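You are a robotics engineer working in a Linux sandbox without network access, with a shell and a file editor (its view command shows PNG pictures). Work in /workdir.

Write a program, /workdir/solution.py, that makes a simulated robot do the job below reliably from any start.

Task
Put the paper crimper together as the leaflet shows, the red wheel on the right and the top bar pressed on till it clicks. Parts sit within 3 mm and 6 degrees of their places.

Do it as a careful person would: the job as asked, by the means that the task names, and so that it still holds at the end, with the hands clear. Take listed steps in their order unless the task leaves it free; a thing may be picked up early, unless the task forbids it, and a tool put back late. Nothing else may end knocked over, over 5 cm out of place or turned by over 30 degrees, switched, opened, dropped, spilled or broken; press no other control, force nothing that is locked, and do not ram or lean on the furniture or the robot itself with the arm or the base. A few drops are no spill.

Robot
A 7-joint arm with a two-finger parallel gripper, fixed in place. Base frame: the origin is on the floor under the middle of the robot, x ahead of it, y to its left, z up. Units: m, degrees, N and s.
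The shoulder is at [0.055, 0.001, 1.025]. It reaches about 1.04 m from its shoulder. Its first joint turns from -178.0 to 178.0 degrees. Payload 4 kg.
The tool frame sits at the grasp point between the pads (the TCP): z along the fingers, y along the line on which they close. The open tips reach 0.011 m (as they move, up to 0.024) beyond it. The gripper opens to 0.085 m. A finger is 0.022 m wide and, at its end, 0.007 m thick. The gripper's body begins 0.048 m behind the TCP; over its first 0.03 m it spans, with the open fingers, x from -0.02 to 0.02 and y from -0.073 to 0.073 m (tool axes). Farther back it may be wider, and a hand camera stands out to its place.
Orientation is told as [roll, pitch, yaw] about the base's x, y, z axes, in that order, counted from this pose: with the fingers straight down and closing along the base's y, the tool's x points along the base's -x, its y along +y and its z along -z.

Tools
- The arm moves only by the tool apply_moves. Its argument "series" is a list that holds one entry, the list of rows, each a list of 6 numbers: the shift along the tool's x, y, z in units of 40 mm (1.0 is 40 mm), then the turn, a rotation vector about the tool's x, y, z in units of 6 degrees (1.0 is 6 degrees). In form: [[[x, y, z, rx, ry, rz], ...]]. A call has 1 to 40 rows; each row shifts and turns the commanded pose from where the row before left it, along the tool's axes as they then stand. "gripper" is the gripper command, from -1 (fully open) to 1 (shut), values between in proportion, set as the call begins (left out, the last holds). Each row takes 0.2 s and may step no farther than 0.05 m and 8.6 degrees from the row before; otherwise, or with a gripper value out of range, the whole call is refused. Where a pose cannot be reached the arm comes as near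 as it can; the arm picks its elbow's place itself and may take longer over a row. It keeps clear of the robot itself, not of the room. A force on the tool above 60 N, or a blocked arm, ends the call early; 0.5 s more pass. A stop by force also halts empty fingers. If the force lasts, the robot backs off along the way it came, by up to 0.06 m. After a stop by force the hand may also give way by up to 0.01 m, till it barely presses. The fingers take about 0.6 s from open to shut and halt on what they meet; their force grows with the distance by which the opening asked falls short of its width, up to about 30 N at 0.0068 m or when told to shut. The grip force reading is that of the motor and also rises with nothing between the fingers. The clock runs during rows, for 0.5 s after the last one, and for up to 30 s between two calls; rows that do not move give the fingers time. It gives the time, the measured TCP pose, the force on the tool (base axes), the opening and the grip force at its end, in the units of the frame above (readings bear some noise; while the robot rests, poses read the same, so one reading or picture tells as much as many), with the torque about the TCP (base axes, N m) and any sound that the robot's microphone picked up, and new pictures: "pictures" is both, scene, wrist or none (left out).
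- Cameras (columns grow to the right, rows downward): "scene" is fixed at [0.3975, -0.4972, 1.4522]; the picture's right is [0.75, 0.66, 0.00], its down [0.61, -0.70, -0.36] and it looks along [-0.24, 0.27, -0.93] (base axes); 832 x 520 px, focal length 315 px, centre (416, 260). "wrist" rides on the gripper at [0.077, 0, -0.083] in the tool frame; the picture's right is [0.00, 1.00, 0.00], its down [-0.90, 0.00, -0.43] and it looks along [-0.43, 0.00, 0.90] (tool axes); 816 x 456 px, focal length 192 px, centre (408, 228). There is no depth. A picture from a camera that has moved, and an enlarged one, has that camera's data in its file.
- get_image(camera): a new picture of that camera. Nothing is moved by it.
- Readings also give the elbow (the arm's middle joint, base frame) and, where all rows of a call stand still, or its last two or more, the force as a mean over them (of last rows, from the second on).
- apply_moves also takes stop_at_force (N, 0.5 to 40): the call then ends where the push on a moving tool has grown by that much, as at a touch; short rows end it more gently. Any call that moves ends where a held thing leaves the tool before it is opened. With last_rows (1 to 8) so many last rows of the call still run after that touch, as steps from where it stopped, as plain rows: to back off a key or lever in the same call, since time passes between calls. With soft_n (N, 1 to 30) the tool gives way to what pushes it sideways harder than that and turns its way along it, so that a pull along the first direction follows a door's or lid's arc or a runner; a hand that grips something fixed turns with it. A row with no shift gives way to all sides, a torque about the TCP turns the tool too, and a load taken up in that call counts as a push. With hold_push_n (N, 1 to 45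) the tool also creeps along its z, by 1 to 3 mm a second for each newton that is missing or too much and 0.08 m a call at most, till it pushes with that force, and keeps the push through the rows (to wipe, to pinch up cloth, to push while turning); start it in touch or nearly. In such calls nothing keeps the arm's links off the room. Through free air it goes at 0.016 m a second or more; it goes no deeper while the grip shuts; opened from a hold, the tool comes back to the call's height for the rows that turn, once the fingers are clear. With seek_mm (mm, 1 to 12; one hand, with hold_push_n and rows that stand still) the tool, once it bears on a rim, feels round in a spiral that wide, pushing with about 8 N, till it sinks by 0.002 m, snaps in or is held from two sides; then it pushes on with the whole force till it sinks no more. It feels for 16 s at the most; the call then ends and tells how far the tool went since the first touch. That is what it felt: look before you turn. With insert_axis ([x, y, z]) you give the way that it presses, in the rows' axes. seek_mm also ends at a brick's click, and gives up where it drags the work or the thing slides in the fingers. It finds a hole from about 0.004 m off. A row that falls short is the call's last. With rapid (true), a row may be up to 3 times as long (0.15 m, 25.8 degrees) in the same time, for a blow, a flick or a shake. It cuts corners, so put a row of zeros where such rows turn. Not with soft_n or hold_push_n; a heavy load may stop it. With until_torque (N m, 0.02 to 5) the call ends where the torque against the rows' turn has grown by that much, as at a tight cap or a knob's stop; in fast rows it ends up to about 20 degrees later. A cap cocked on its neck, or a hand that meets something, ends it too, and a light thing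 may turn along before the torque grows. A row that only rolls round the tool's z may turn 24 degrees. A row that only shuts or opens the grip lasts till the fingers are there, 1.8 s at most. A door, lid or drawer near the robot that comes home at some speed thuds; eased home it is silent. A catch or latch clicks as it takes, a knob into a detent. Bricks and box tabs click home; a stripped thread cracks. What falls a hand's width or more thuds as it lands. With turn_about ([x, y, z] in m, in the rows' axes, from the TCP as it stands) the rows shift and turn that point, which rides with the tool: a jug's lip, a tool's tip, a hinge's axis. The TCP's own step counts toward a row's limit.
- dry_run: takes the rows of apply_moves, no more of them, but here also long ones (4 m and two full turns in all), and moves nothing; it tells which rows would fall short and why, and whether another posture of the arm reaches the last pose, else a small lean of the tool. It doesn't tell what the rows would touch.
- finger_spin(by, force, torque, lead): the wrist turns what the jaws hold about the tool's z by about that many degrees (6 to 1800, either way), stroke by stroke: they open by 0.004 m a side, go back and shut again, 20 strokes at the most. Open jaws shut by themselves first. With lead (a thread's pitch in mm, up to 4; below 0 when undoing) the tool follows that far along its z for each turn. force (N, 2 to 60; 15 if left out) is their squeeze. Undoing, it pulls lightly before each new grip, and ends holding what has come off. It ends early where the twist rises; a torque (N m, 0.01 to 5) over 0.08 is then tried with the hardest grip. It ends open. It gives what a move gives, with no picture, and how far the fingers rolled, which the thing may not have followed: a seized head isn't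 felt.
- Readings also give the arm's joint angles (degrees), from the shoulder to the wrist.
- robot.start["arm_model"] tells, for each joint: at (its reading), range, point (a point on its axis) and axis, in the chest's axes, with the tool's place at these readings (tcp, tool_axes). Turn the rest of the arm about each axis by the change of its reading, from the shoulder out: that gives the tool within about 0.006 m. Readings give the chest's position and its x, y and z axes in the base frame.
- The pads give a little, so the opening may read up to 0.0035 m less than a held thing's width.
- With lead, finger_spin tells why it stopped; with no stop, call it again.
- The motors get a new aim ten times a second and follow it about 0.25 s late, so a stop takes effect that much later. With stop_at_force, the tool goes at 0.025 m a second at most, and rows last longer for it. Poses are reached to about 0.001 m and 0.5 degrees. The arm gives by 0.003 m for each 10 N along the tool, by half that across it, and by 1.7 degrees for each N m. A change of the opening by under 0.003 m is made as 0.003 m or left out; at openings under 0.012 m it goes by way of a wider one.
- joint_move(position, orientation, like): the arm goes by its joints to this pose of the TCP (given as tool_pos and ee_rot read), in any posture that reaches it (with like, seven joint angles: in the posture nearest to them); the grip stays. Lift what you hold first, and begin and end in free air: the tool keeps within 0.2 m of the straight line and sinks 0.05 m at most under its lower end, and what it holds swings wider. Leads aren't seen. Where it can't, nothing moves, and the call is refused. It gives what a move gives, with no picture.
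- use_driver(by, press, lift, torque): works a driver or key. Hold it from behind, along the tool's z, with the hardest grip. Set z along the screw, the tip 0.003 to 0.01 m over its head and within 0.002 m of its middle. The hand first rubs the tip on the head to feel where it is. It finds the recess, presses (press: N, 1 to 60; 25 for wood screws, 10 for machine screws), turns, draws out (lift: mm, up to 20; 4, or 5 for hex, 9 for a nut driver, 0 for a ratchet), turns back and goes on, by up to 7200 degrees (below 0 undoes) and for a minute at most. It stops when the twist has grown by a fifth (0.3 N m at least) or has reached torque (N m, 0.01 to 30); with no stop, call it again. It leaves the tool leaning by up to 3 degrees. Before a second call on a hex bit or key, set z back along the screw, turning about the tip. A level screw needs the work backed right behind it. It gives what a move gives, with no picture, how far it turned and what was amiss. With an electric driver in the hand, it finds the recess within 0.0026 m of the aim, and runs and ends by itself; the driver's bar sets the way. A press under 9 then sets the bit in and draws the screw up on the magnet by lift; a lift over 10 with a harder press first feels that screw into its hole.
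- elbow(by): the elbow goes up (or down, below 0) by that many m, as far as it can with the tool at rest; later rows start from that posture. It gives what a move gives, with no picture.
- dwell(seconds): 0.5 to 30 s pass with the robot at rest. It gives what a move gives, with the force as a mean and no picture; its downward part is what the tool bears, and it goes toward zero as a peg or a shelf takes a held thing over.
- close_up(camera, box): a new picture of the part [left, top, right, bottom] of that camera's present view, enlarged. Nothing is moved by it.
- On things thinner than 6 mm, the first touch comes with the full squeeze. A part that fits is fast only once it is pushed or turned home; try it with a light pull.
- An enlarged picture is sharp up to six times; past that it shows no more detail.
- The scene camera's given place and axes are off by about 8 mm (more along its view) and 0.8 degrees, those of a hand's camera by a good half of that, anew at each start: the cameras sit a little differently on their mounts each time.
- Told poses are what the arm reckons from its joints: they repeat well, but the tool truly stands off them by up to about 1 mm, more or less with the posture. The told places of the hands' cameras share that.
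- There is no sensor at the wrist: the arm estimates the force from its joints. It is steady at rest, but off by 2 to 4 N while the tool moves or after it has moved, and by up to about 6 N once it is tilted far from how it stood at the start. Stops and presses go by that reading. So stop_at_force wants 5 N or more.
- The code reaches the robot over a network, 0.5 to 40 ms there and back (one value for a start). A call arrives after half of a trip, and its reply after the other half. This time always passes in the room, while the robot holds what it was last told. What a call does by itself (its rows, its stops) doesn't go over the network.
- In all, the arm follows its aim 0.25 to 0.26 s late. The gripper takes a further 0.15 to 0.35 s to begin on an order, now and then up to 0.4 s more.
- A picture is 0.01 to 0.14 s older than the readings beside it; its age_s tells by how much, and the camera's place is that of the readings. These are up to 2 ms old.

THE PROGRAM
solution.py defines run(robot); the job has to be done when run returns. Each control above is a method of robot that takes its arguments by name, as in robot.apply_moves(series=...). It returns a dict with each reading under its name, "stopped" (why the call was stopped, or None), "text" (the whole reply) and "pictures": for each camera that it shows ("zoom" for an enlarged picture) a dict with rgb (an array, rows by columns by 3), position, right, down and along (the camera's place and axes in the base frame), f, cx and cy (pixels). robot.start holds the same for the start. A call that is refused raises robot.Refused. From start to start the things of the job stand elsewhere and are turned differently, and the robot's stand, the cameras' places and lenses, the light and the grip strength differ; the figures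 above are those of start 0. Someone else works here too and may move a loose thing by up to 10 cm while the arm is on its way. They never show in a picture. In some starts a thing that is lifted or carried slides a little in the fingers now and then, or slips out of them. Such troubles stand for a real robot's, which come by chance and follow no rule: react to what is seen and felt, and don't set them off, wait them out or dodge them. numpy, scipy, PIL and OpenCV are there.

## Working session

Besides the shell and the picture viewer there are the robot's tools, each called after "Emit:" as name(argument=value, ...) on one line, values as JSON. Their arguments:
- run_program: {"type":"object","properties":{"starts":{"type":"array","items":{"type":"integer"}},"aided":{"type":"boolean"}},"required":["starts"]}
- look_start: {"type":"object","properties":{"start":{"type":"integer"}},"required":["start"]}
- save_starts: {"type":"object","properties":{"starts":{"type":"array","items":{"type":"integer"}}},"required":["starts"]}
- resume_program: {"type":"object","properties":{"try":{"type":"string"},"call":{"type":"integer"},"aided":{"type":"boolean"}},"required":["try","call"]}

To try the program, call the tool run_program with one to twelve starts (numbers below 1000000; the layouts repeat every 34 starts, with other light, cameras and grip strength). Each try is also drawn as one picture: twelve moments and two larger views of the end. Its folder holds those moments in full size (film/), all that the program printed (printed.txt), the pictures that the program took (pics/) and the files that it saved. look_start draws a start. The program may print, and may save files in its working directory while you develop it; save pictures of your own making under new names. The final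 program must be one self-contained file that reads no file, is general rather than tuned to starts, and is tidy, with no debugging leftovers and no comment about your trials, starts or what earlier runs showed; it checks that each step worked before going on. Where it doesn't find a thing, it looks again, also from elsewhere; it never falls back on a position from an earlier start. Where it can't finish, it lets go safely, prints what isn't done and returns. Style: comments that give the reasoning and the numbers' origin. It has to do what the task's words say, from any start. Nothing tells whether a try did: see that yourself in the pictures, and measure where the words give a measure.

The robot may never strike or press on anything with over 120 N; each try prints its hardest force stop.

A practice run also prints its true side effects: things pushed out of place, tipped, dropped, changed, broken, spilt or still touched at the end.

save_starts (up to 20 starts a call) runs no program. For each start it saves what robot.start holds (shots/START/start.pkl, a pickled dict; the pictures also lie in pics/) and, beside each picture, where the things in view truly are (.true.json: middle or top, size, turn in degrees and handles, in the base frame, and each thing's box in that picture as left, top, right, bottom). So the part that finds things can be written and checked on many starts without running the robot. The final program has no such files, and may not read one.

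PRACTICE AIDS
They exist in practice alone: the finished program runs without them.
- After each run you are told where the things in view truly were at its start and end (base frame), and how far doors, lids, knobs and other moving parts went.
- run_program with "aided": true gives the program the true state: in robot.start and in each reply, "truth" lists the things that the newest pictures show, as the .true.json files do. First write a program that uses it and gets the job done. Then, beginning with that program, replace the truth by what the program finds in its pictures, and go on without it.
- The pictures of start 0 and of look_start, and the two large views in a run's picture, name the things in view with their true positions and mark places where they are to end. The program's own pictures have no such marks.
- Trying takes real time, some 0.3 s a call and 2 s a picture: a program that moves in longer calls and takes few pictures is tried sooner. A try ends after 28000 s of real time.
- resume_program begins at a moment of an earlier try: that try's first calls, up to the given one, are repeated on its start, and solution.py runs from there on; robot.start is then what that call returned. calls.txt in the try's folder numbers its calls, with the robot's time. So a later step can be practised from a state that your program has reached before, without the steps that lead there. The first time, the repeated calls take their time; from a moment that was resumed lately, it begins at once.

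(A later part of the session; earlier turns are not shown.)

```bash
cd /workdir && cat src/70_plan.py
```

```text
# ---------------------------------------------------------------------------
# Planning grips and ways
# ---------------------------------------------------------------------------

LIFT = 0.06             # over a grip; the highest loose thing, the red wheel in the rest, stands 49 mm
PITCHES = (0, 10, -10, 20, -20, 30, -30, 45, -45, 55)
LEANS = [(0, 0)] + [(a * np.cos(b), a * np.sin(b)) for a in (15, 30) for b in np.arange(8) * np.pi / 4]   # pitch, roll

# tool: the pose that takes the part; hold: the part's pose in the tool; gap: the opening on the way down.
Grip = collections.namedtuple("Grip", "cost kind tool hold width gap")


class Planner:
    """Works out where the hand may go, with the thing at `moving` left out of the obstacles.

    Costs count in degrees of the tool's lean; a millimetre of room short of 8 costs as much as 5.
    Nothing turns out quite as planned, so plans keep more `spare` reach and room than is asked when they are carried out.
    """

    def __init__(self, arm, bench, moving=None, spare=7):
        self.arm, self.bench, self.spare = arm, bench, spare
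        self.obstacles = bench.obstacles(but=moving)

    def room(self, tool, gap, load=None):
        room = self.bench.room(self.obstacles, hand(gap), tool)
        return room if load is None else min(room, self.bench.room(self.obstacles, load[0], tool @ load[1]))

    def strain(self, tool, rise):
        """The cost of the arm's posture for going straight down to this pose; endless where it can't."""
        if not (self.arm.reaches(tool, self.spare) and self.arm.reaches(raised(tool, rise), self.spare)):
            return np.inf
        slack, _, _, twist = self.arm.posture(raised(tool, rise))
        return 0.03 * abs(twist) + 0.5 * max(0, abs(twist) - 130) + 2 * max(0, 15 - slack / MM) + 60 * abs(tool[2, 1])

    def tightness(self, tool, gap, rise):
        """The cost of what stands near the hand on its way straight down to this pose."""
        room = np.inf
        for height in np.linspace(0, rise, 4):
            room = min(room, self.room(raised(tool, height), gap))
            if room < 0.22 * self.spare * MM:
                return np.inf
        return 5 * max(0, 8 - room / MM)

    def tried(self, tool):
        """The cost of having been here before: what has failed is tried again only when there is little else."""
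        return 40 * sum(distance(tool, other) < 0.008 and angle_between(tool, other) < 8 for other in self.bench.failed)

    # -- grips ---------------------------------------------------------------

    def grips(self, kind, T):
        """The grips that the arm reaches on a thing lying at T, the cheapest first; room is not yet tested."""
        found = []
        for (cost, axis, middle, width, past), side, roll in itertools.product(
                kind.pinches, SIDES, (0, 12, -12, 24, -24) if kind.rolls else (0,)):
            y = side * T[:3, :3] @ rot("x", roll)[:, axis]
            for pitch in PITCHES if abs(y[2]) < 0.6 else ():
                z = Rotation.from_rotvec(np.radians(pitch) * y).apply(unit(y * y[2] - UP))
                tips = apply(T, np.array(middle) * MM) + past * MM * z
                tool = pose(tips - tip_reach(width * MM) * z, np.c_[np.cross(y, z), y, z])
                # The tips swing farthest out when shut, and must clear the table then.
                rise = max(0, 1.5 * MM - self.bench.over_table(hand(width * MM), tool))
                tool = raised(tool, rise)
                if rise < 0.008:
                    found.append(Grip(cost + abs(pitch) + 2 * rise / MM + self.tried(tool) + self.strain(tool, LIFT),
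                                      kind, tool, inv(tool) @ T, width * MM, None))
        return sorted((grip for grip in found if grip.cost < np.inf), key=lambda grip: grip.cost)

    def opened(self, grip):
        """The grip with its opening chosen: 8 mm to spare on each side, or less where it is cramped."""
        T, shape = grip.tool @ grip.hold, grip.kind.shape
        best = (np.inf, 0.0)
        for spare in (8, 5, 3):
            gap, cost = grip.width + 2 * spare * MM, 3 * (8 - spare)
            if cost < best[0] and all(hand(gap).clearance(apply(inv(raised(grip.tool, height)) @ T, shape.skin), 2 * MM)
                                      > 1.5 * MM for height in (0, 0.007, 0.014, 0.021)):
                best = min(best, (cost + self.tightness(grip.tool, gap, LIFT), gap))
        # It is better to take a thing from the side where the uprights do not hide it.
        in_frame = inv(self.bench.frame)
        hidden = FRAME.hides(apply(in_frame @ T, shape.skin[::10]), (in_frame @ self.arm.camera_at(grip.tool))[:3, 3]).mean()
        return grip._replace(cost=grip.cost + best[0] + 25 * hidden, gap=best[1])

    def open_grips(self, kind, T):
        """The grips that have room, the cheapest first."""
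        return sorted((grip for grip in map(self.opened, self.grips(kind, T)) if grip.cost < np.inf), key=lambda grip: grip.cost)

    def handy(self, tool, width):
        """Whether the hand points downward, with its fingers about level and clear of the table."""
        return tool[2, 2] < -0.55 and abs(tool[2, 1]) < 0.35 and self.bench.over_table(hand(width), tool) > MM

    def landing(self, hold, width, goals, rise):
        """Of the (cost, pose) goals for a held part, the cheapest as (cost, pose); the cost is endless if none fits."""
        best = (np.inf, None)
        goals = [(cost + self.strain(goal @ inv(hold), rise), goal) for cost, goal in goals if self.handy(goal @ inv(hold), width)]
        for cost, goal in sorted(goals, key=lambda pair: pair[0]):
            if cost < best[0]:
                cost += self.tightness(goal @ inv(hold), width + 8 * MM, rise)
                best = min(best, (cost, goal), key=lambda pair: pair[0])
        return best

    def seats(self, step):
        turns = [np.eye(4), HALF_TURN] if step.kind.twofold else [np.eye(4)]
        return [(0 if step.kind.rolls else 2 * abs(lean), self.bench.frame @ step.seat @ pose(R=rot("x", lean)) @ turn)
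                for lean in step.leans for turn in turns]

    def straight_in(self, step, T):
        """The best grip that takes the part from T to its seat at one go, or None."""
        best = None
        for grip in self.grips(step.kind, T):
            limit = np.inf if best is None else best.cost
            if grip.cost < limit:
                grip = grip._replace(cost=grip.cost + self.landing(grip.hold, grip.width, self.seats(step), step.hover)[0])
            if grip.cost < limit:
                grip = self.opened(grip)
            if grip.cost < limit:
                best = grip
        return best

    def draw_out(self, grip):
        """The level shift that brings a gripped part out from under what it would catch on as it rises."""
        T, rising = grip.tool @ grip.hold, np.arange(0.003, LIFT, 0.004)

        def room(by, heights):
            return min(self.bench.room(self.obstacles, grip.kind.shape, shifted(T, by + h * UP), 0.004) for h in heights)

        at_rest, best = room(0, [MM]), (room(0, rising), np.zeros(3))
        for bearing in range(0, 360, 30) if best[0] < at_rest - MM else ():
            for length in np.arange(0.005, 0.061, 0.005):
                by = length * rot("z", bearing)[:, 0]
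                if room(by, [MM]) < min(at_rest, 0.002) - MM or self.room(shifted(grip.tool, by), grip.width) < MM:
                    break
                best = max(best, (room(by, rising) - 0.03 * length, by), key=lambda pair: pair[0])
        return best[1]

    # -- laying a part elsewhere ---------------------------------------------

    def free_places(self, kind, stance, near):
        """(cost, pose) for laying a thing on the table in that stance, with room all round and in easy reach."""
        bench, places = self.bench, []
        taken = cKDTree(np.vstack([self.obstacles, apply(bench.frame @ STEPS[0].seat, RED_ROLLER.shape.skin)])[:, :2])
        outline = kind.shape.skin[::7]
        for x, y, yaw in itertools.product(np.arange(-0.3, 0.31, 0.025), np.arange(-0.16, 0.01, 0.02), range(0, 360, 30)):
            T = bench.frame @ pose((x, y, 0), rot("z", yaw)) @ stance
            points = apply(T, outline)
            radius = np.hypot(*(T[:2, 3] - self.arm.shoulder[:2]))
            margin = bench.margin(bench.under(points)).min()
            if 0.4 < radius < 0.72 and margin > 0.015:
                room = taken.query(points[:, :2], distance_upper_bound=0.06)[0].min()
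                if room > 0.026:
                    cost = max(0, 50 - room / MM) + 0.5 * max(0, 60 - margin / MM) + 50 * np.linalg.norm(T[:3, 3] - near)
                    places.append((cost, T))
        return sorted(places, key=lambda place: place[0])

    def stances(self, kind, grip):
        """The stances in which a thing in this grip can be set on the table, the most upright first."""
        turns = [np.eye(4), HALF_TURN] if kind.twofold else [np.eye(4)]
        stances = [S @ turn for S in kind.stances if S is not IN_REST for turn in turns[:1 if abs(S[2, 2]) > 0.9 else 2]]
        return sorted((S for S in stances if self.handy(raised(S, self.bench.level) @ inv(grip.hold), grip.width)),
                      key=lambda S: -S[2, 2])

    def leads_on(self, step, T):
        """Whether a part laid at T could go straight in from there, or else be turned a good way toward upright."""
        if T[2, 2] > 0.9:
            return self.straight_in(step, T) is not None
        return self.toppling(step.kind, T) is not None or any(self.opened(grip).cost < np.inf for grip in self.grips(step.kind, T)
                   if any(S[2, 2] > T[2, 2] + 0.5 for S in self.stances(step.kind, grip)))

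    def elsewhere(self, step, T):
        """A grip and a place on the table that bring the part nearer to going in, as upright as it can be set."""
        options = [(grip, S) for grip in self.open_grips(step.kind, T) for S in self.stances(step.kind, grip)]
        places = {}
        for grip, S in sorted(options, key=lambda option: option[0].cost - 200 * round(option[1][2, 2]))[:12]:
            if S.tobytes() not in places:
                places[S.tobytes()] = self.free_places(step.kind, S, T[:3, 3])
            fitting = (place for _, place in places[S.tobytes()][:400]
                       if self.landing(grip.hold, grip.width, [(0, place)], LIFT)[0] < 40)
            for place in itertools.islice(fitting, 48):
                if self.leads_on(step, place):
                    return grip, place
        return None

    def rough_grips(self, kind, T):
        """Grips across whatever comes between the pads, corners too, the cheapest first; room is not yet tested."""
        points, found = apply(T, kind.shape.skin), []
        length, thinnest = np.ptp(kind.shape.corners[:, 0]), min(pinch[3] for pinch in kind.pinches) * MM
        for yaw, pitch, roll in itertools.product(range(0, 360, 15), PITCHES[:-1], (0, 18, -18)):
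            R = tool_axes(yaw, pitch, roll)
            skew = np.degrees(np.arccos(min(1, np.abs(R[:, 1] @ T[:3, :3]).max())))
            for along, aside, past in itertools.product((0, -0.3, 0.3), (0, -6, 6), (4, -4)):
                tips = points.mean(0) + along * length * T[:3, 0] + R @ (aside, 0, past) * MM
                x, y, z = ((points - tips) @ R).T
                # The pads are 22 mm wide. They should cover 4 mm of the thing at least, and more than a corner.
                y, z = (value[(np.abs(x) < 0.011) & (z < 0)] for value in (y, z))
                if len(z) and z.min() < -0.004 and 0.9 * thinnest < np.ptp(y) < FULL_GAP - 0.016:
                    tool = pose(tips + R @ (0, (y.min() + y.max()) / 2, -tip_reach(np.ptp(y))), R)
                    cost = abs(pitch) + 0.3 * skew + 30 * abs(along) + 2 * abs(aside) - past + self.tried(tool)
                    found.append(Grip(cost + self.strain(tool, LIFT), kind, tool, inv(tool) @ T, np.ptp(y), None))
        return sorted((grip for grip in found if grip.cost < np.inf), key=lambda grip: grip.cost)

    def fishing(self, kind, T):
        """For a thing in a nook: (cost, rough grip, the tool's pose for setting it down in the open), or None."""
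        best = None
        for grip in self.rough_grips(kind, T):
            if best and grip.cost >= best.cost:
                break
            if self.handy(grip.tool, grip.width) and self.room(grip.tool, grip.width + 6 * MM) > MM:
                grip = self.opened(grip)
                best = grip if grip.cost < (best.cost if best else np.inf) else best
        if best is None:
            return None
        # The tips must not come lower than they are now, or than the thing does.
        lowest = min(self.bench.over_table(kind.shape, T), self.bench.over_table(hand(best.width), best.tool) - 2 * MM)
        stance = pose(UP * (T[2, 3] - self.bench.level - lowest), T[:3, :3])
        place = self.landing(best.hold, best.width, self.free_places(kind, stance, T[:3, 3])[:100], LIFT)[1]
        return None if place is None else (best.cost, best, place @ inv(best.hold))

    # -- pushing what cannot be gripped ---------------------------------------

    def slides(self, kind, T):
        """(gain, direction, length) of straight slides that bring a thing into the open or into reach, the best first."""
        bench, points = self.bench, apply(T, kind.shape.skin[::5])
        tall = cKDTree(self.obstacles[self.obstacles[:, 2] > points[:, 2].min() + 0.003, :2])

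        def ease(by):
            margin = bench.margin(bench.under(points + by)).min()
            radius = np.hypot(*(points.mean(0) + by - self.arm.shoulder)[:2])
            return min(tall.query((points + by)[:, :2])[0].min(), margin, 0.04) - 2 * max(0, radius - 0.7), margin

        slides, (at_first, margin) = [], ease(np.zeros(3))
        room = min(bench.room(self.obstacles, kind.shape, raised(T, 0.002)), 0.004)
        # What lies in something else would drag that along.
        for bearing in range(0, 360, 15) if room > -3 * MM else ():
            d, best = rot("z", bearing)[:, 0], (0.008, 0.0)
            for length in np.arange(0.01, 0.141, 0.01):
                now, inside = ease(d * length)
                if inside < min(margin, 0.03) or bench.room(self.obstacles, kind.shape, shifted(T, d * length + 0.002 * UP)) < room - MM:
                    break
                best = max(best, (now - at_first - 0.15 * length, length))
            if best[1]:
                slides.append((best[0], d, best[1]))
        return sorted(slides, key=lambda slide: -slide[0])

    def toppling(self, kind, T):
        """For a flat thing that stands on edge: the direction that lays it on its underside, if it has room to fall."""
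        if kind not in (PLATE, BAR) or abs(T[2, 2]) > 0.3:
            return None
        d, foot = unit(T[:3, 2] * (-1, -1, 0)), self.bench.under(T[:3, 3])
        R = Rotation.from_rotvec(np.pi / 2 * np.cross(UP, d)).as_matrix()
        lying = pose(foot - R @ foot, R) @ T
        free = all(self.bench.room(self.obstacles, kind.shape, shifted(lying, d * skid)) > 0.005
                   and self.bench.margin(self.bench.under(apply(lying, kind.shape.corners) + d * skid)).min() > 0.01
                   for skid in (0, 0.015))
        return d if free else None

    def push(self, kind, T):
        """(cost, the fingertips' pose behind a thing, their gap, the pose that they push it to), or None."""
        points = apply(T, kind.shape.skin)
        middle, d = points.mean(0), self.toppling(kind, T)
        if d is None:
            # Pushed low, a thing slides; the second height clears the frame's base.
            slides, heights = self.slides(kind, T), [h for h in points[:, 2].min() + (0.003, 0.0105) if h < middle[2] + 0.002]
        else:
            # Its top has to move by 14 mm at most before its weight takes it over.
            slides, heights = [(0, d, 0.024)], [points[:, 2].max() - 0.01]
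        best = (np.inf,)
        for (gain, d, length), lean, turn, height in itertools.product(slides, LEANS, (0, 180, 90, -90), heights):
            cost = np.hypot(*lean) + 1000 * (height - heights[0] - gain)
            if cost >= best[0]:
                continue
            # Side by side, the two tips keep a long thing from swinging round.
            gap = 0.0 if turn % 180 else np.clip(0.5 * np.ptp(points @ np.cross(UP, d)) - 0.014, 0, 0.06)
            R = tool_axes(heading(d) + turn, *lean)
            tool = pose(middle - tip_reach(gap) * R[:, 2] + d * ((points - middle) @ d).min(), R)
            tool = raised(tool, height - apply(tool, hand(gap).corners)[:, 2].min())
            while hand(gap).clearance(apply(inv(tool), np.vstack([points, points - 0.02 * UP])), 0.003) < 0.003:
                tool = shifted(tool, -0.002 * d)
            cost += self.tried(tool) + self.strain(tool, LIFT)
            for ahead in (0, length + 0.004, length / 2):
                cost += self.tightness(shifted(tool, ahead * d), gap, LIFT) / 2 if cost < best[0] else 0
            if cost < best[0]:
                best = (cost, tool, gap, shifted(tool, (length + 0.004) * d))
        return best if best[0] < np.inf else None

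    def drag(self, kind, T):
        """Like `push`, for a thing with no room behind it: the shut tips press on its top and draw it 20 mm along."""
        points, others, best = apply(T, kind.shape.skin), cKDTree(self.obstacles), (np.inf,)
        upper = points[points[:, 2] > points[:, 2].max() - 0.004]
        top = upper[np.linalg.norm(upper - upper.mean(0), axis=1).argmin()]
        for bearing, lean, turn in itertools.product(range(0, 360, 30), LEANS, (0, 180, 90, -90)):
            by, R = 0.02 * rot("z", bearing)[:, 0], tool_axes(bearing + turn, *lean)
            room = np.minimum(others.query(upper + by)[0], self.bench.margin(self.bench.under(upper + by)))
            # The arm gives by 3 mm for 10 N, so an aim 2 to 3 mm too low makes a light pressure.
            tool = pose(top + 0.15 * by - tip_reach(0) * R[:, 2] - 0.002 * UP, R)
            end = shifted(tool, by - MM * UP)
            cost = np.hypot(*lean) - 5 * np.minimum(room, 0.03).mean() / MM + self.tried(tool) + self.strain(tool, LIFT)
            for T in (tool, end):
                cost += self.tightness(T, 0, LIFT) / 2 if cost < best[0] else 0
            if cost < best[0]:
                best = (cost, tool, 0.0, end)
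        return best if best[0] < np.inf else None

    # -- ways through the air ------------------------------------------------

    def eased(self, tool):
        """The pose, drawn in toward the robot as far as it takes to reach it."""
        for _ in range(40):
            if self.arm.posture(tool).slack > 0.006:
                break
            tool = shifted(tool, -0.005 * self.arm.outward(tool[:3, 3]))
        return tool

    def way(self, start, goal, gap, load=None):
        """Waypoints up, across and down, as low as leaves a centimetre of room; failing that, the roomiest."""
        ends = min(self.room(start, gap, load), self.room(goal, gap, load), 0.011) - MM
        best = (0.0, None)
        for lift in np.arange(0, 0.22, 0.02):
            a, b = (self.eased(raised(T, max(start[2, 3], goal[2, 3]) + lift - T[2, 3])) for T in (start, goal))
            across = [a] + [self.eased(T) for T in self.arm.between(a, b, 0.03, 8)]
            up_and_down = self.arm.between(start, a) + self.arm.between(b, goal)
            room = min(min(self.room(T, gap, load) for T in across),
                       min(self.room(T, gap, load) for T in up_and_down) + 0.01 - ends)
            if load is not None and min(self.bench.over_table(load[0], T @ load[1]) for T in across) < 0.03:
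                continue
            best = max(best, (room, across + [goal]), key=lambda pair: pair[0])
            if room >= 0.01:
                break
        return best[1]
```

```bash
cd /workdir && head -270 src/80_job.py
```

```text
# ---------------------------------------------------------------------------
# The job
# ---------------------------------------------------------------------------

TABLE_HEIGHT = 0.74     # a usual work table; a first guess only, the frame's pictures tell the true height


class Job:
    def __init__(self, robot):
        self.robot = robot
        self.arm = Arm(robot)
        self.bench = None
        self.held = None            # the Grip while a part is in the fingers
        self.fallen = {}            # for kinds that may now lie any way up: where the hand last had one
        self.setbacks = 0           # in the present step
        self.missed = []            # a kind for each time that one was not where it had been seen
        self.stale = True           # whether the table has to be looked over again

    # -- getting about -------------------------------------------------------

    def travel(self, goal, gap=None):
        """Takes the hand, and what it holds, through free air to the goal."""
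        arm = self.arm
        load = self.held and (self.held.kind.shape, self.held.hold)
        planner = Planner(arm, self.bench)
        way = planner.way(arm.aim, goal, max(arm.gap, gap or 0), load)
        if way is None:
            raise Setback("no free way")
        if not arm.follow(way, gap=gap):
            raise Setback("stopped on the way")
        # The third joint tells how far the elbow has drifted aside.
        if not self.held and abs(arm.reply["joint angles"][2]) > 30 and planner.room(goal, arm.gap) >= 0.012:
            arm.swing(goal)

    def view_from(self, tool, points):
        """An enlarged picture of the points from about that pose."""
        planner = Planner(self.arm, self.bench)
        for _ in range(20):
            tool = planner.eased(tool)
            if planner.room(tool, FULL_GAP) >= 0.012:
                break
            tool = raised(tool, 0.01)
        self.travel(tool, FULL_GAP)
        return self.arm.look(points)

    # -- the first look round ------------------------------------------------

    def green_spots(self, views):
        """Places at table height that are green in the views, the greenest first.

        Something green at another height falls on a different place in each view.
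        """
        line = np.arange(-1, 1, 0.005)
        grid = np.stack([*np.meshgrid(line, line), np.full((len(line), len(line)), TABLE_HEIGHT + 0.02)], -1)
        votes = 0
        for view in views:
            at = view.project(grid)
            votes = votes + view.sample(at, green(view.rgb)) * view.inside(at)
        radius = np.linalg.norm((grid - self.arm.shoulder)[..., :2], axis=-1)
        return [grid[int(v), int(u)] for u, v in peaks(votes * ((radius > 0.3) & (radius < 0.9)), 16, 25, 3)]

    def find_frame(self):
        """Goes over the frame, and returns the picture of it from there and its pose in that picture."""
        arm, home = self.arm, self.arm.aim
        views = [View(picture) for picture in self.robot.start["pictures"].values()]

        def feel_toward(tool):
            """Nothing is known of the walls yet: goes slowly, and stops at a touch."""
            return arm.follow([tool], step=0.005, turn=4, stop_at_force=12)

        def spots():
            yield from self.green_spots(views)
            for twist in (-120, 0, 120):
                feel_toward(pose(home[:3, 3], tool_axes(arm.azimuth(home[:3, 3]) + 180 + twist)))
                views.append(arm.look())
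            yield from self.green_spots(views)

        for count, spot in enumerate(spots()):
            # The fingers stay 0.3 m over the table, higher than the leaflets, and the camera looks back at the spot.
            tool = pose(spot - 0.11 * arm.outward(spot), tool_axes(arm.azimuth(spot) + 180))
            tool[2, 3] = TABLE_HEIGHT + 0.31
            while arm.posture(tool).slack < 0.02:
                tool = shifted(tool, -0.01 * arm.outward(spot))
            # The greenest spot is all but sure to be the frame, with free air above it.
            if count == 0 or feel_toward(tool):
                arm.swing(tool)
                view = arm.look(spot + box((-0.15, 0.15), (-0.15, 0.15), (0, 0.02)))
                paint, middle = green(view.rgb), FRAME.corners.mean(0)
                for radius in (0.08, 0.02):
                    # The outline changes with the angle of view, so a wide search is followed by a narrow one.
                    finds = locate([(view, paint)], FRAME, spun(pose(TABLE_HEIGHT * UP), middle, spot, 360), radius, sink=0.01)
                    spot = apply(finds[0].pose, middle) if finds else spot
                # The camera's tilt on its mount is not known yet, so the test allows for one.
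                if finds and plausible(settle([(view, paint)], FRAME, finds[0].pose, sink=0.01, tilt=1)):
                    return view, finds[0].pose
        raise GiveUp("the green frame is not to be seen")

    def measure_frame(self):
        """Looks at the frame from both sides, which tells its pose and how the camera sits on the hand."""
        arm = self.arm
        view, frame = self.find_frame()
        wide = arm.look()
        self.bench = bench = Bench(frame)
        bench.note_edges(wide)
        bench.note_light(wide)
        views, frames = [view], [frame]
        for twist, pitch in ((-70, 25), (0, 5), (70, 25), (40, 0), (-40, 0)):
            target = apply(bench.frame, (0, -0.02, 0.04))
            tool = arm.viewpoint(target, arm.azimuth(target) + 180 + twist, pitch, 0.23)
            view = self.view_from(tool, apply(bench.frame, FRAME.corners * 1.15))
            finds = locate([(view, green(view.rgb))], FRAME, [bench.frame], 0.025, sink=0.01, tilt=1)
            if finds and plausible(finds[0]):
                views.append(view)
                frames.append(finds[0].pose)
            if len(views) == 4:
                break
        arm.mount, bench.frame, edges = calibrate(views, frames)
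        if len(views) < 4 or edges < 0.45:
            raise Setback("the pictures of the frame do not agree")
        wide.camera = nudged(wide.told, arm.mount)
        bench.note_edges(wide)
        return True

    def survey(self, step):
        """Looks over the table, from more and more places till a loose part for that step is found."""
        bench, kind, views, searched = self.bench, step.kind, [], []
        # (across the table, turn of the camera from the back); from either side, the uprights hide little.
        for lookouts in ([(-0.13, 0), (0.13, 0)], [(0, 60), (0, -60)], [(-0.27, 0), (0.27, 0)]):
            for x, turn in lookouts:
                tool = bench.frame @ pose((x, -0.11, 0.26), tool_axes(turn - 90, 10))
                ground = box((1.3 * x - 0.22, 1.3 * x + 0.22), (-0.21, 0.14), (0, 0.02))
                views.append(self.view_from(tool, apply(bench.frame, ground)))
            # After setbacks, more views make it likelier that something new is learnt.
            if len(views) < min(self.setbacks, 6):
                continue
            bench.take_stock(views)
            if kind in self.fallen or (len(views) > 2 and not bench.loose[kind]):
                self.search_closely(step, searched)
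                bench.note_clutter(views)
            # A part that has been overlooked could get shut in by the others, so that is worth two more views.
            complete = all(len(bench.loose[other]) == bench.wanted(other) for other in KINDS if other not in self.fallen)
            if bench.loose[kind] and (complete or len(views) > 2):
                self.stale = False
                return
        raise Impasse(f"the {kind.name} is not to be found")

    def search_closely(self, step, searched):
        """From afar it can't be told how a fallen part lies: goes round each place where it may be."""
        arm, bench, kind = self.arm, self.bench, step.kind
        last = self.fallen.setdefault(kind, bench.frame[:3, 3])
        spots = [apply(T, kind.mark) for T in bench.loose[kind]] + [last]
        spots += sorted(bench.spots[kind], key=lambda spot: np.linalg.norm(spot - last))
        bench.loose[kind] = []
        # Parts lie, and fall, within 0.4 m of the frame; farther off are the things of other jobs.
        fresh = (spot for spot in spots if np.hypot(*(spot - bench.frame[:3, 3])[:2]) < 0.45
                 and all(np.hypot(*(spot - at)[:2]) > 0.03 for at in searched))
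        for spot in itertools.islice(fresh, 4):
            target = bench.under(spot) + 0.03 * UP
            half = 0.04 + 0.5 * np.ptp(kind.shape.corners, axis=0).max()
            views = [self.view_from(tool, target + box((-half, half), (-half, half), (-0.03, 0.05)))
                     for tool in self.viewpoints(target)]
            find = bench.identify(kind, views, target, bench.frame @ step.seat)
            searched.append(spot if find is None else apply(find.pose, kind.mark))
            if find is not None:
                bench.replace(kind, None, find.pose)
            if len(bench.loose[kind]) == bench.wanted(kind):
                break

    def viewpoints(self, target):
        """Poses for a look at the target from three sides, the ones from which the work hides least of it."""
        arm, chosen = self.arm, []
        points = target + box(*[(-0.015, 0, 0.015)] * 2, [-0.01])
        work = [(FRAME, self.bench.frame)] + [(kind.shape, T) for kind, T in self.bench.fitted]

        def hidden(tool):
            return sum(shape.hides(apply(inv(T), points), (inv(T) @ arm.camera_at(tool))[:3, 3]).sum() for shape, T in work)

        for twists in ((-100, -135, -65), (0, 30, -30), (100, 135, 65)):
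            # Among equals, each setback brings another one to the front.
            chosen.append(min((arm.viewpoint(target, arm.azimuth(target) + 180 + twist, pitch, 0.2)
                               for pitch in (0, 20) for twist in np.roll(twists, self.setbacks)), key=hidden))
        return chosen

    # -- taking and putting --------------------------------------------------

    def sighted(self, kind, T):
        """Where the thing thought to lie at T is seen now, or None; if it is hidden from here, T is trusted."""
        view = self.arm.look(around(kind.shape, T, 0.015))
        find = self.bench.refind(kind, T, view)
        if find is not None:
            return find.pose
        if view.share_in_sight(kind.shape, T, self.bench.things(but=T)) < 0.5:
            return T
        # Once, someone may have moved it; a second time, something else may have been taken for it from afar.
        if kind in self.missed:
            self.fallen.setdefault(kind, T[:3, 3])
        self.missed.append(kind)
        return None

    def take(self, T, grip, rough=False):
        """Picks up the thing thought to lie at T, looking at it from above and again between the fingers."""
        arm, bench, kind = self.arm, self.bench, grip.kind
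        self.travel(raised(grip.tool, LIFT), grip.gap)
        now = self.sighted(kind, T)
        if now is None:
            # If it still lies there, it does not show well from this side.
            bench.failed.append(grip.tool)
            raise Setback("the part is gone")
        tool = now @ inv(grip.hold)
        tool[2, 3] = max(tool[2, 3], grip.tool[2, 3] - MM)
        bench.replace(kind, T, now)
        planner = Planner(arm, bench, now, spare=2)
        if planner.tightness(tool, grip.gap, LIFT) == np.inf:
            return False
        free = shifted(tool, planner.draw_out(grip._replace(tool=tool)))
        arm.follow([raised(tool, LIFT), raised(tool, 0.03)], step=0.015)
        between = self.sighted(kind, now) if arm.follow([tool], step=0.005, stop_at_force=8) else None
        if between is None or distance(between, now) > max((grip.gap - grip.width) / 2, 0.005):
            bench.failed.append(tool)
            arm.follow([raised(tool, LIFT)], step=0.015)
            raise Setback("the fingers did not come down round the part")
        arm.set_gap(0)
        bench.replace(kind, now, None)
        # Taken across its corners, a thing turns square to the pads; none is thinner than 8 mm.
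        self.held = grip._replace(tool=free, width=max(arm.gap, 0.008) if rough else grip.width)
        if not self.holding():
            # Whatever is pinched still lies on the table.
            bench.failed.append(tool)
            arm.set_gap(grip.gap)
        elif distance(free, tool) > MM:
            arm.follow([free], step=0.005, stop_at_force=10)
        if not (self.holding() and arm.follow([raised(arm.aim, LIFT)], step=0.012) and self.holding()):
            raise Setback("the part was not lifted")
        return True

    def holding(self):
        """The pads give, so the opening reads up to 3.5 mm under the width."""
        return self.held is not None and -4.5 * MM < self.arm.gap - self.held.width < 2.5 * MM

    def measure_hold(self, with_frame):
        """How the part sits in the fingers; the frame is fitted in the same picture, so their errors cancel."""
        arm, bench, shape = self.arm, self.bench, self.held.kind.shape
        points = around(shape, arm.tool @ self.held.hold, 0.012)
        view = arm.look(np.vstack([points, apply(bench.frame, FRAME.corners)]) if with_frame else points)
        find = bench.in_hand(self.held, view)
        if find is None:
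            raise Setback("the part is not in the fingers as it should be")
        self.held = self.held._replace(hold=inv(view.tool) @ find.pose)
        if with_frame:
            others = bench.things()[1:] + [(shape, find.pose)]
            frame, edges = fit_lying([view], FRAME, bench.frame, [1.5, 1, 0.7, 0.5], others, slide=MM, spin=0.2, sink=0.3 * MM)
            if edges > 0.45:
                return frame @ inv(bench.frame)
        return np.eye(4)

    def put(self, goals, hover, with_frame):
        """Brings the held part down onto the best of the goals, till it touches; returns that goal."""
        arm, planner = self.arm, Planner(self.arm, self.bench, spare=2)
        correction, chosen = np.eye(4), []
        for _ in range(5):
            grip = self.held
            goal = planner.landing(grip.hold, grip.width, chosen, hover)[1]
            kept = goal is not None
            if not kept:
                goal = planner.landing(grip.hold, grip.width, goals, hover)[1]
            if goal is None:
                raise Setback("the part has slid too far in the fingers")
            chosen, tool = [(0, goal)], correction @ goal @ inv(grip.hold)
```

```bash
cd /workdir && tail -n +271 src/80_job.py; cat src/x_debug.py src/y_drop.py; head -40 reg.txt
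```

```text
            if kept and distance(arm.aim, raised(tool, hover)) < 2 * MM and angle_between(arm.aim, tool) < 2:
                break
            if kept:
                arm.follow([raised(tool, hover + 0.006), raised(tool, hover)], step=0.008, turn=4)
            else:
                # The first look is from higher up, in case the part has slid down on the way.
                self.travel(planner.eased(raised(tool, hover + 0.012)))
            if not self.holding():
                raise Setback("the part slipped out")
            correction = self.measure_hold(with_frame)
        else:
            raise Setback("the part does not keep still in the fingers")
        arm.follow([raised(tool, hover - 0.003)], step=0.005)
        # The arm gives by 3 mm for 10 N, so the aim lies well below the goal.
        arm.follow([raised(tool, -0.008)], step=0.004, stop_at_force=9)
        if not self.holding():
            raise Setback("the part slipped out")
        return correction @ goal

    def short_of(self, goal):
        """How far the held part is still above the goal."""
        return (self.arm.tool @ self.held.hold)[2, 3] - goal[2, 3]

    def let_go(self, rise):
        """Opens by 4 mm a side and rises straight up."""
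        arm, grip, self.held = self.arm, self.held, None
        arm.set_gap(grip.width + 8 * MM)
        arm.follow([Planner(arm, self.bench).eased(raised(arm.aim, rise))], step=0.012)

    def lay_aside(self, step, T):
        """Moves a part that cannot go straight in from where it lies, or is in the way."""
        kind, planner = step.kind, Planner(self.arm, self.bench, T)
        plan = planner.elsewhere(step, T) if planner.toppling(kind, T) is None else None
        if plan is not None:
            if self.take(T, plan[0]):
                # Should the part have slid up between the pads, the tips meet the table a little before it does.
                self.put([(5 * up, raised(plan[1], up * MM)) for up in (0, 2, 4, 6)], 0.02, with_frame=False)
                self.let_go(LIFT)
                self.bench.replace(kind, None, plan[1])
                self.note_moved(kind, plan[1][:3, 3])
            return
        careful = Planner(self.arm, self.bench, T, spare=5)
        fishing = careful.fishing(kind, T)
        pushing = planner.push(kind, T) or (None if fishing and fishing[0] < 120 else careful.drag(kind, T))
        # A block is quickly fished out; a larger part is safer pushed.
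        if pushing and not (fishing and fishing[0] + (-40 if kind is BLOCK else 40) < pushing[0]):
            self.push(kind, T, *pushing[1:])
        elif not fishing:
            raise Impasse(f"there is no way to take the {kind.name}")
        elif self.take(T, fishing[1], rough=True):
            # How it sits in the fingers is not known, so it is set down by touch and then looked for anew.
            self.held = self.held._replace(tool=fishing[2])
            self.recover()

    def push(self, kind, T, behind, gap, end):
        """Brings the fingertips down behind the thing lying at T, and pushes it along."""
        arm = self.arm
        self.travel(raised(behind, LIFT), gap)
        self.bench.failed.append(behind)
        if self.sighted(kind, T) is None:
            raise Setback("the part is gone")
        arm.follow([behind], step=0.005, stop_at_force=8)
        if distance(arm.aim, behind) < 0.004:
            arm.follow([end], step=0.005, stop_at_force=12)
        # The tips draw back a little first, so as not to brush the part as they rise.
        back = shifted(arm.aim, 0.003 * unit(behind[:3, 3] - end[:3, 3]))
        arm.follow([back, raised(back, LIFT)], step=0.012)
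        self.note_moved(kind, T[:3, 3] + (end - behind)[:3, 3])
        self.stale = True

    def note_moved(self, kind, point):
        if kind in self.fallen:
            self.fallen[kind] = point

    # -- the leaflet's steps -------------------------------------------------

    def in_the_way(self, step):
        """A loose part beside the frame that the red wheel would come down on or shut in, with its step; or None."""
        wheel = apply(self.bench.frame @ step.seat, step.kind.shape.skin)
        for other in STEPS[1:] if step.kind is RED_ROLLER else ():
            for T in self.bench.loose[other.kind]:
                apart = cKDTree(wheel[:, :2]).query(apply(T, other.kind.shape.skin)[:, :2])[0].min()
                if apart < 0.04:
                    planner = Planner(self.arm, self.bench, T)
                    planner.obstacles = np.vstack([planner.obstacles, wheel])
                    if apart < 0.005 or not planner.open_grips(other.kind, T):
                        return other, T
        return None

    def in_place(self, step, T, allowed):
        """Whether a part at T is in its seat, by that share of the 3 mm and 6 degrees that the task allows."""
        seat = self.bench.frame @ step.seat
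        if step.kind.twofold and T[:3, 0] @ seat[:3, 0] < 0:
            seat = seat @ HALF_TURN
        # How a roller is turned about its own axis does not matter.
        askew = np.degrees(np.linalg.norm(T[:3, 0] - seat[:3, 0])) if step.kind.rolls else angle_between(T, seat)
        return distance(T, seat) < allowed * 3 * MM and askew < allowed * 6

    def seated(self, step, T):
        """Looks whether the part just left at T is still there and sits well."""
        return self.sits(step, T, self.arm.look(around(step.kind.shape, T, 0.015)), 0.7)

    def sits(self, step, T, view, allowed):
        bench, kind = self.bench, step.kind
        find = settle([(view, bench.colour_of(kind, view))], kind.shape, T, bench.things(but=T),
                      slide=MM, spin=1, sink=MM, tilt=1)
        return plausible(find) and self.in_place(step, find.pose, allowed)

    def astray(self):
        """Looks the finished crimper over; returns the steps whose part is not seen in place."""
        arm, bench = self.arm, self.bench
        target = apply(bench.frame, (0, -0.02, 0.05))
        # The bar hides the blocks, but it also shuts them in, and it can't go home on one that stands too high.
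        doubts = [(step, fitted) for step, fitted in zip(STEPS, bench.fitted) if step.kind is not BLOCK]
        for turn in (-130, -50, -90):
            tool = arm.viewpoint(target, heading(bench.frame[:3, 0]) + turn + 180, -20, 0.2)
            view = self.view_from(tool, around(FRAME, bench.frame, 0.025))
            doubts = [(step, fitted) for step, fitted in doubts if not self.sits(step, fitted[1], view, 1.0)]
            if not doubts:
                break
        return [step for step, _ in doubts]

    def clicked(self):
        """The bar snaps as it goes home, and pops if it is pulled off again."""
        latch = [sound for sound in self.arm.sounds if sound.startswith(("snap", "click", "pop"))]
        return bool(latch) and not latch[-1].startswith("pop")

    def press(self, T):
        """Presses the bar lying at T with the shut fingertips till it clicks; push fits take 30 N at most."""
        arm, planner = self.arm, Planner(self.arm, self.bench)
        if distance(arm.aim, T) > 0.1:
            # The bar was found on its pins, not just put there.
            self.travel(raised(next((grip.tool for grip in planner.grips(BAR, T)), arm.aim), 0.04))
        for along, force in ((0, 32), (0, 40), (-0.035, 40), (0.035, 40)):
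            if self.clicked():
                break
            tool = pose(apply(T, (along, 0, 0.012)) - tip_reach(0) * arm.aim[:3, 2], arm.aim[:3, :3])
            arm.follow([raised(tool, 0.016)], step=0.012, gap=0)
            arm.set_gap(0)
            # Short rows, since the stop comes a quarter of a second late; arm and stand give by up to 0.7 mm for each N.
            arm.follow([raised(tool, -0.03)], step=0.0015, stop_at_force=force)
            arm.follow([raised(tool, 0.02)], step=0.008)
        arm.follow([planner.eased(raised(arm.aim, 0.025))], step=0.012, gap=FULL_GAP)

    def bring(self, step):
        """One move toward the step: clearing the way, turning the part, or putting it in; then returns its pose."""
        arm, bench, kind = self.arm, self.bench, step.kind
        if self.in_the_way(step):
            return self.lay_aside(*self.in_the_way(step))
        # A block that has fallen onto the frame goes first: it may lie in the other one's way.
        aloft = [T for T in bench.loose[kind] if bench.over_table(kind.shape, T) > 0.02]
        plans = [(Planner(arm, bench, T).straight_in(step, T), T) for T in aloft or bench.loose[kind]]
        # Of the two blocks, the nearer one is taken unless it is a good deal harder to grip.
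        grip, T = min(plans, key=lambda plan: plan[0].cost + 200 * distance(plan[1], bench.frame @ step.seat) if plan[0] else np.inf)
        if grip is None:
            return self.lay_aside(step, T)
        if not self.take(T, grip):
            return None
        # Caught on top, a part stops 8 mm under its hover; 3 mm farther down it is past the chamfers.
        caught = min(step.hover - 0.011, 0.008)
        for _ in range(3):
            seat = self.put(Planner(arm, bench).seats(step), step.hover, with_frame=True)
            if self.short_of(seat) >= caught:
                arm.feel_in()
            if self.short_of(seat) < caught:
                self.let_go(max(step.hover, 0.04))
                return seat
            arm.follow([raised(arm.aim, step.hover - self.short_of(seat))], step=0.01)
        raise Setback("the part does not go in")

    def try_step(self, step):
        """Tells whether the step is done after one more move."""
        arm, bench, kind = self.arm, self.bench, step.kind
        if self.stale or not bench.loose[kind]:
            self.survey(step)
        T = next((T for T in bench.loose[kind] if self.in_place(step, T, 0.85)), None)
        if T is None:
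            T = self.bring(step)
            if T is None:
                return False
            if not self.seated(step, T):
                self.fallen[kind] = T[:3, 3]
                raise Setback("the part does not sit")
        if kind is BAR:
            self.press(T)
            if not self.clicked():
                raise GiveUp("the top bar lies on its pins but has not clicked")
        bench.replace(kind, T, None)
        bench.fitted.append((kind, T))
        return True

    def recover(self):
        """Puts back what is still in the fingers, lifts the hand clear, and forgets where the loose things lay."""
        arm = self.arm
        if self.bench is None:
            return
        if self.held:
            kind = self.held.kind
            if arm.command == 1:
                arm.set_gap(0)
            if arm.command == 1 and arm.gap > 3 * MM:
                self.put_back()
            self.held, self.fallen[kind] = None, arm.tool[:3, 3]
        rise = max(0, self.bench.level + 0.14 - arm.aim[2, 3])
        arm.follow([Planner(arm, self.bench).eased(raised(arm.aim, rise))], step=0.012)
        self.stale = True

    def put_back(self):
        """Lowers the held part where it was taken, till it touches."""
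        arm, grip = self.arm, self.held
        try:
            self.travel(raised(grip.tool, LIFT))
        except Setback:
            if arm.gap < 3 * MM:
                return
        arm.follow([raised(arm.aim, grip.tool[2, 3] - arm.aim[2, 3] - 0.004)], step=0.004, stop_at_force=7)
        self.held = grip._replace(width=arm.gap + 2 * MM)
        self.let_go(LIFT)

    def persist(self, action, tries):
        """Repeats the action till it says that it is done, or has come to nothing three times."""
        why, impasses, self.setbacks = "no try got it in", 0, 0
        for _ in range(tries):
            try:
                if action():
                    return
            except Setback as setback:
                why = setback
                impasses += isinstance(setback, Impasse)
                if impasses == 3:
                    break
                self.setbacks += 1
                self.recover()
        raise GiveUp(why)

    def work(self):
        self.persist(self.measure_frame, 2)
        for step in STEPS:
            # A fallen block takes up to four moves to get it in, and may fall more than once.
            self.persist(functools.partial(self.try_step, step), 30)
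        return self.astray()


def run(robot):
    job = Job(robot)
    try:
        astray = job.work()
    except (GiveUp, Setback, robot.Refused) as why:
        with contextlib.suppress(robot.Refused):
            job.recover()
        left = STEPS[len(job.bench.fitted) if job.bench else 0:]
        print(f"Not finished: {why}. Not fitted: {', '.join(step.kind.name for step in left)}.")
    else:
        if astray:
            print(f"The top bar has clicked, but not seen in place: {', '.join(step.kind.name for step in astray)}.")
        else:
            print("The crimper is put together, and the top bar has clicked.")


import time as _t, traceback as _tb, pickle as _pk
import warnings;warnings.filterwarnings('ignore')
np.set_printoptions(precision=1,suppress=True,linewidth=200)
_L=open('log.txt','w');_S={'n':0,'view':None,'job':None,'sum':[]}
_KEEP=True
def _log(*a):
    j=_S['job'];print(f"[{j.arm.reply['time']:.0f}s c{_t.process_time():.0f}]" if j else '',*a,file=_L,flush=True)
def _rel(T):
    b=_S['job'].bench
    if T is None: return None
    D=inv(b.frame)@T if b else T
    return '[%.1f %.1f %.1f|%.1f %.1f %.1f]'%(*(D[:3,3]*1000),*Rotation.from_matrix(D[:3,:3]).as_euler('xyz',degrees=True))
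def _draw(v,items,name):
    im=np.ascontiguousarray(np.clip(v.rgb[:,:,::-1],0,255).astype(np.uint8))
    for k,(S,T) in enumerate(items):
        i,at,n=v.edges_of(S,T,[x for j,x in enumerate(items) if j!=k])
        for u in np.round(at).astype(int): im[u[1]:u[1]+2,u[0]]=(255,0,255)
    _S['n']+=1;cv2.imwrite(f"d{_S['n']:02d}_{name}.jpg",im,[1,90]);return f"d{_S['n']:02d}"
def _wrap(cls,name,after=None,before=None):
    f=getattr(cls,name)
    def g(self,*a,**k):
        if before: before(self,*a,**k)
        r=f(self,*a,**k)
        if after: after(self,r,*a,**k)
        return r
    setattr(cls,name,g)
_vi=View.__init__
def _vinit(s,p,mount=np.zeros(6),tool=None,gap=None):
    _vi(s,p,mount,tool,gap);s._raw=(p,mount.copy(),tool,gap)
View.__init__=_vinit
def _pack(v):
    p,m,t,g=v._raw;q={k:p[k] for k in('position','right','down','along','f','cx','cy')};q['png']=cv2.imencode('.png',np.asarray(p['rgb'],np.uint8))[1];return q,m,t,g
def _keep(name,views,**o):
    if not _KEEP: return
    j=_S['job'];b=j.bench
    _pk.dump(dict(views=[_pack(v) for v in views],frame=b.frame,white=b.white,edges=b.edges,leaflets=b.leaflets,clutter=b.clutter,loose={k.name:v for k,v in b.loose.items()},fitted=[(k.name,T) for k,T in b.fitted],truth=_S.get('truth'),**o),open(f"k{_S['n']:02d}_{name}.pkl",'wb'))
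class _Spy:
    def __init__(s,r): s.r=r
    def __getattr__(s,n):
        f=getattr(s.r,n)
        if n in('close_up','get_image'):
            def g(**k):
                x=f(**k);_S['truth']=x.get('truth');return x
            return g
        return f
_wrap(Job,'__init__',lambda s,r,*a:_S.update(job=s))
def _mv(s,r,*a,**k):
    R=s.reply;_log('  move',r,_rel(s.tool@pose(R=FINGERS_DOWN)),'gap',round(s.gap*1000,1),'F',R['force'],'j',np.round(R['joint angles']).astype(int),(R['stopped'] or '')[:60],R.get('heard',''),[l[:80] for l in R['text'].splitlines() if 'reach' in l] or '')
_wrap(Arm,'follow',_mv);_wrap(Arm,'swing',_mv);_wrap(Arm,'set_gap',_mv)
_wrap(Arm,'look',lambda s,r,*a:_S.update(view=r))
def _F(f): return None if f is None else f'e{f.edges:.2f} c{f.colour:.2f} s{f.seen:.2f} {_rel(f.pose)}'
def _rf(s,r,kind,T,v):
    _log('refind',kind.name,_F(r),_draw(v,[(kind.shape,r.pose if r else T)],'refind'));_keep('refind',[v],kind=kind.name,T=T)
_wrap(Bench,'refind',_rf)
def _stock(s,r,views):
    _log('stock',' '.join(k.name[:5]+_rel(T) for k in KINDS for T in s.loose[k]),[_draw(v,s.things(),'stock') for v in views[-2:]],_rel(s.leaflets),{k:int(distance(s.frame,a)*1000) for k,a in s.edges.items()});_keep('stock',views)
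_wrap(Bench,'take_stock',_stock)
_wrap(Job,'measure_frame',lambda s,r:_log('frame',s.bench.frame[:3,3]*1000,round(heading(s.bench.frame[:3,0]),2),'mount',s.arm.mount[:3]*1000,np.degrees(s.arm.mount[3:])))
def _pitch(T): return round(float(np.degrees(np.arcsin(T[2,0]))))
_wrap(Job,'take',None,lambda s,T,g,rough=False:(rough and _S['sum'].append('rough')) or _log('TAKE',g.kind.name,_rel(T),'cost',round(g.cost),'pitch',_pitch(g.tool),'w',g.width,'gap',round(g.gap,3)))
_ap=appraise
def appraise(*a):
    f=_ap(*a);_S.setdefault('finds',[]).append(f);return f
def _ih(s,r,grip,v):
    kind=grip.kind;f=_S['finds'];b=r or max(f,key=lambda f:f.edges);d=difference(grip.hold,inv(v.tool)@b.pose)
    _log('hold' if r else 'hold FAIL',_F(b),f'nom e{f[0].edges:.2f} max e{max(x.edges for x in f):.2f} slid',d[:3]*1000,np.degrees(d[3:]),_draw(v,[(kind.shape,b.pose)]+s.things(),'hold'));_keep('hold',[v],kind=kind.name,grip=tuple(grip._replace(kind=kind.name)))
    if np.linalg.norm(d[:3])>0.0025 or np.linalg.norm(d[3:])>0.05: _S['sum'].append(f'slid({kind.name[:5]})')
_wrap(Bench,'in_hand',_ih,lambda *a:_S.update(finds=[]))
_wrap(Job,'put',lambda s,r,*a,**k:_log('PUT',_rel(r),'short',round(s.short_of(r)*1000,1)))
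_wrap(Arm,'feel_in',lambda s,r:(_log('FEEL',_rel(s.tool@pose(R=FINGERS_DOWN)),s.reply['stopped']),_S['sum'].append('feel')))
def _se(s,r,step,T):
    f=_S['finds'][-1];_log('seated',r,_F(f),_draw(_S['view'],[(step.kind.shape,f.pose)]+s.bench.things(),'seated'));_keep('seated',[_S['view']],kind=step.kind.name,T=T)
    if not r: _S['sum'].append(f'unseated({step.kind.name[:5]})')
_wrap(Job,'seated',_se)
_wrap(Job,'sits',lambda s,r,step,T,v,al:al==1 and (_log('INSPECT',step.kind.name,r,_F(_S['finds'][-1]),_draw(v,s.bench.things(),'inspect')),_keep('inspect',[v])))
_wrap(Planner,'draw_out',lambda s,r,g:np.any(r) and (_log('DRAW',r*1000),_S['sum'].append('draw')))
def _id(s,r,kind,views,near,seat):
    _log('IDENT',kind.name,_rel(pose(near)),_F(r),[_draw(v,[(kind.shape,r.pose)] if r else [],'ident') for v in views]);_keep('ident',views,kind=kind.name,near=near,seat=seat)
    _S['sum'].append(f'id({kind.name[:5]} {r and round(r.pose[2,2],1)})')
_wrap(Bench,'identify',_id)
_wrap(Planner,'push',lambda s,r,kind,T:(_log('PUSH',r and (round(r[0]),_rel(r[1]),r[2],_rel(r[3])))))
_wrap(Job,'lay_aside',None,lambda s,step,T:(_log('ASIDE',step.kind.name,_rel(T)),_S['sum'].append(f'aside({step.kind.name[:5]})')))
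_si=Setback.__init__
def _sb(self,*a): _si(self,*a);_log('SETBACK',*a);_S['sum'].append(a[0][-22:])
Setback.__init__=_sb
_run=run
def run(robot):
    try: _run(_Spy(robot))
    except Exception: _log(_tb.format_exc());print('CRASH',_tb.format_exc()[-300:])
    _log('END',_S['job'].arm.sounds);print('; '.join(k+(f' x{n}' if n>1 else '') for k,n in collections.Counter(_S['sum']).items()),_S['job'].arm.sounds)
_wrap(Planner,'fishing',lambda s,r,kind,T:_log('ROUGH',r and (round(r[0]),_rel(r[1].tool@pose(R=FINGERS_DOWN)),round(r[1].width,4),_rel(r[2]))))
_wrap(Job,'push',None,lambda *a:_S['sum'].append('push'))
_wrap(Planner,'drag',lambda s,r,kind,T:(_log('DRAG',r and (round(r[0]),_rel(r[1]@pose(R=FINGERS_DOWN)),_rel(r[3]@pose(R=FINGERS_DOWN)))),_S['sum'].append('drag')))
_DROP={'rng':None,'done':set()}
_tr=Job.travel
def _travel(self,goal,gap=None):
    b=self.bench
    if self.held and len(b.fitted) in _STEPS and len(b.fitted) not in _DROP['done'] and self.held.kind is STEPS[len(b.fitted)].kind and np.hypot(*((goal@self.held.hold)[:2,3]-(b.frame@STEPS[len(b.fitted)].seat)[:2,3]))<0.01:
        _DROP['done'].add(len(b.fitted))
        rng=_DROP['rng']=_DROP['rng'] or np.random.default_rng(int(abs(self.robot.start['pictures']['wrist']['rgb'].astype(int).sum())))
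        way=Planner(self.arm,b).way(self.arm.aim,goal,self.arm.gap,(self.held.kind.shape,self.held.hold))
        P=[self.arm.aim]
        for w in way: P+=self.arm.between(P[-1],w,0.005,2)
        near=[i for i,T in enumerate(P) if np.hypot(*(T[:2,3]-goal[:2,3]))<0.11]
        i=int(rng.choice(near));self.arm.follow(P[1:i:5]+[P[i]])
        _log('DROP',self.held.kind.name,_rel(self.arm.tool@self.held.hold));_S['sum'].append('DROP'+self.held.kind.name[:3])
        self.arm.set_gap(self.held.width+0.01);self.arm.set_gap(0)
        raise Setback('forced')
    _tr(self,goal,gap)
Job.travel=_travel
018_start10 [('red-wheeled roller', ['[-223.7 -100.1 27.0|0.0 0.0 8.7]'], ['[-224.1 -97.0 26.6|0.0 0.0 6.8]'])]
018_start12 [('roller rest', ['[-519.8 -21.2 0.1|-0.0 -0.0 -179.8]'], ['[-230.8 -60.7 0.1|0.0 0.0 -24.1]'])]
018_start14 same
018_start15 [('roller rest', ['[-216.0 -31.6 -0.1|-0.0 0.0 -170.1]'], ['[-216.7 -27.8 -0.7|-0.0 0.0 -168.0]'])]
018_start16 same
018_start17 same
018_start18 [('roller rest', ['[-189.5 -93.3 0.0|-0.0 0.0 -164.9]'], ['[-188.5 -96.6 -0.2|0.0 0.0 12.4]'])]
018_start19 same
018_start20 same
018_start21 [('red-wheeled roller', ['[-237.7 -123.7 26.9|-0.0 0.0 -16.2]'], ['[-240.1 -129.4 26.8|-0.0 0.0 -11.9]'])]
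018_start28 same
018_start9 same
019_start12 same
019_start20 same
019_start24 [('top bar', [], ['[268.1 -43.1 0.2|-0.0 -0.0 149.4]'])]
019_start26 same
019_start27 same
019_start29 same
019_start30 same
019_start31 same
019_start32 same
019_start33 [('top bar', [], ['[140.6 3.2 0.2|0.0 -0.0 172.8]'])]
019_start7 same
021_start34 same
021_start35 same
021_start36 same
021_start37 same
021_start38 same
021_start39 same
021_start40 same
021_start41 same
021_start42 same
021_start43 same
021_start44 same
021_start45 same
```

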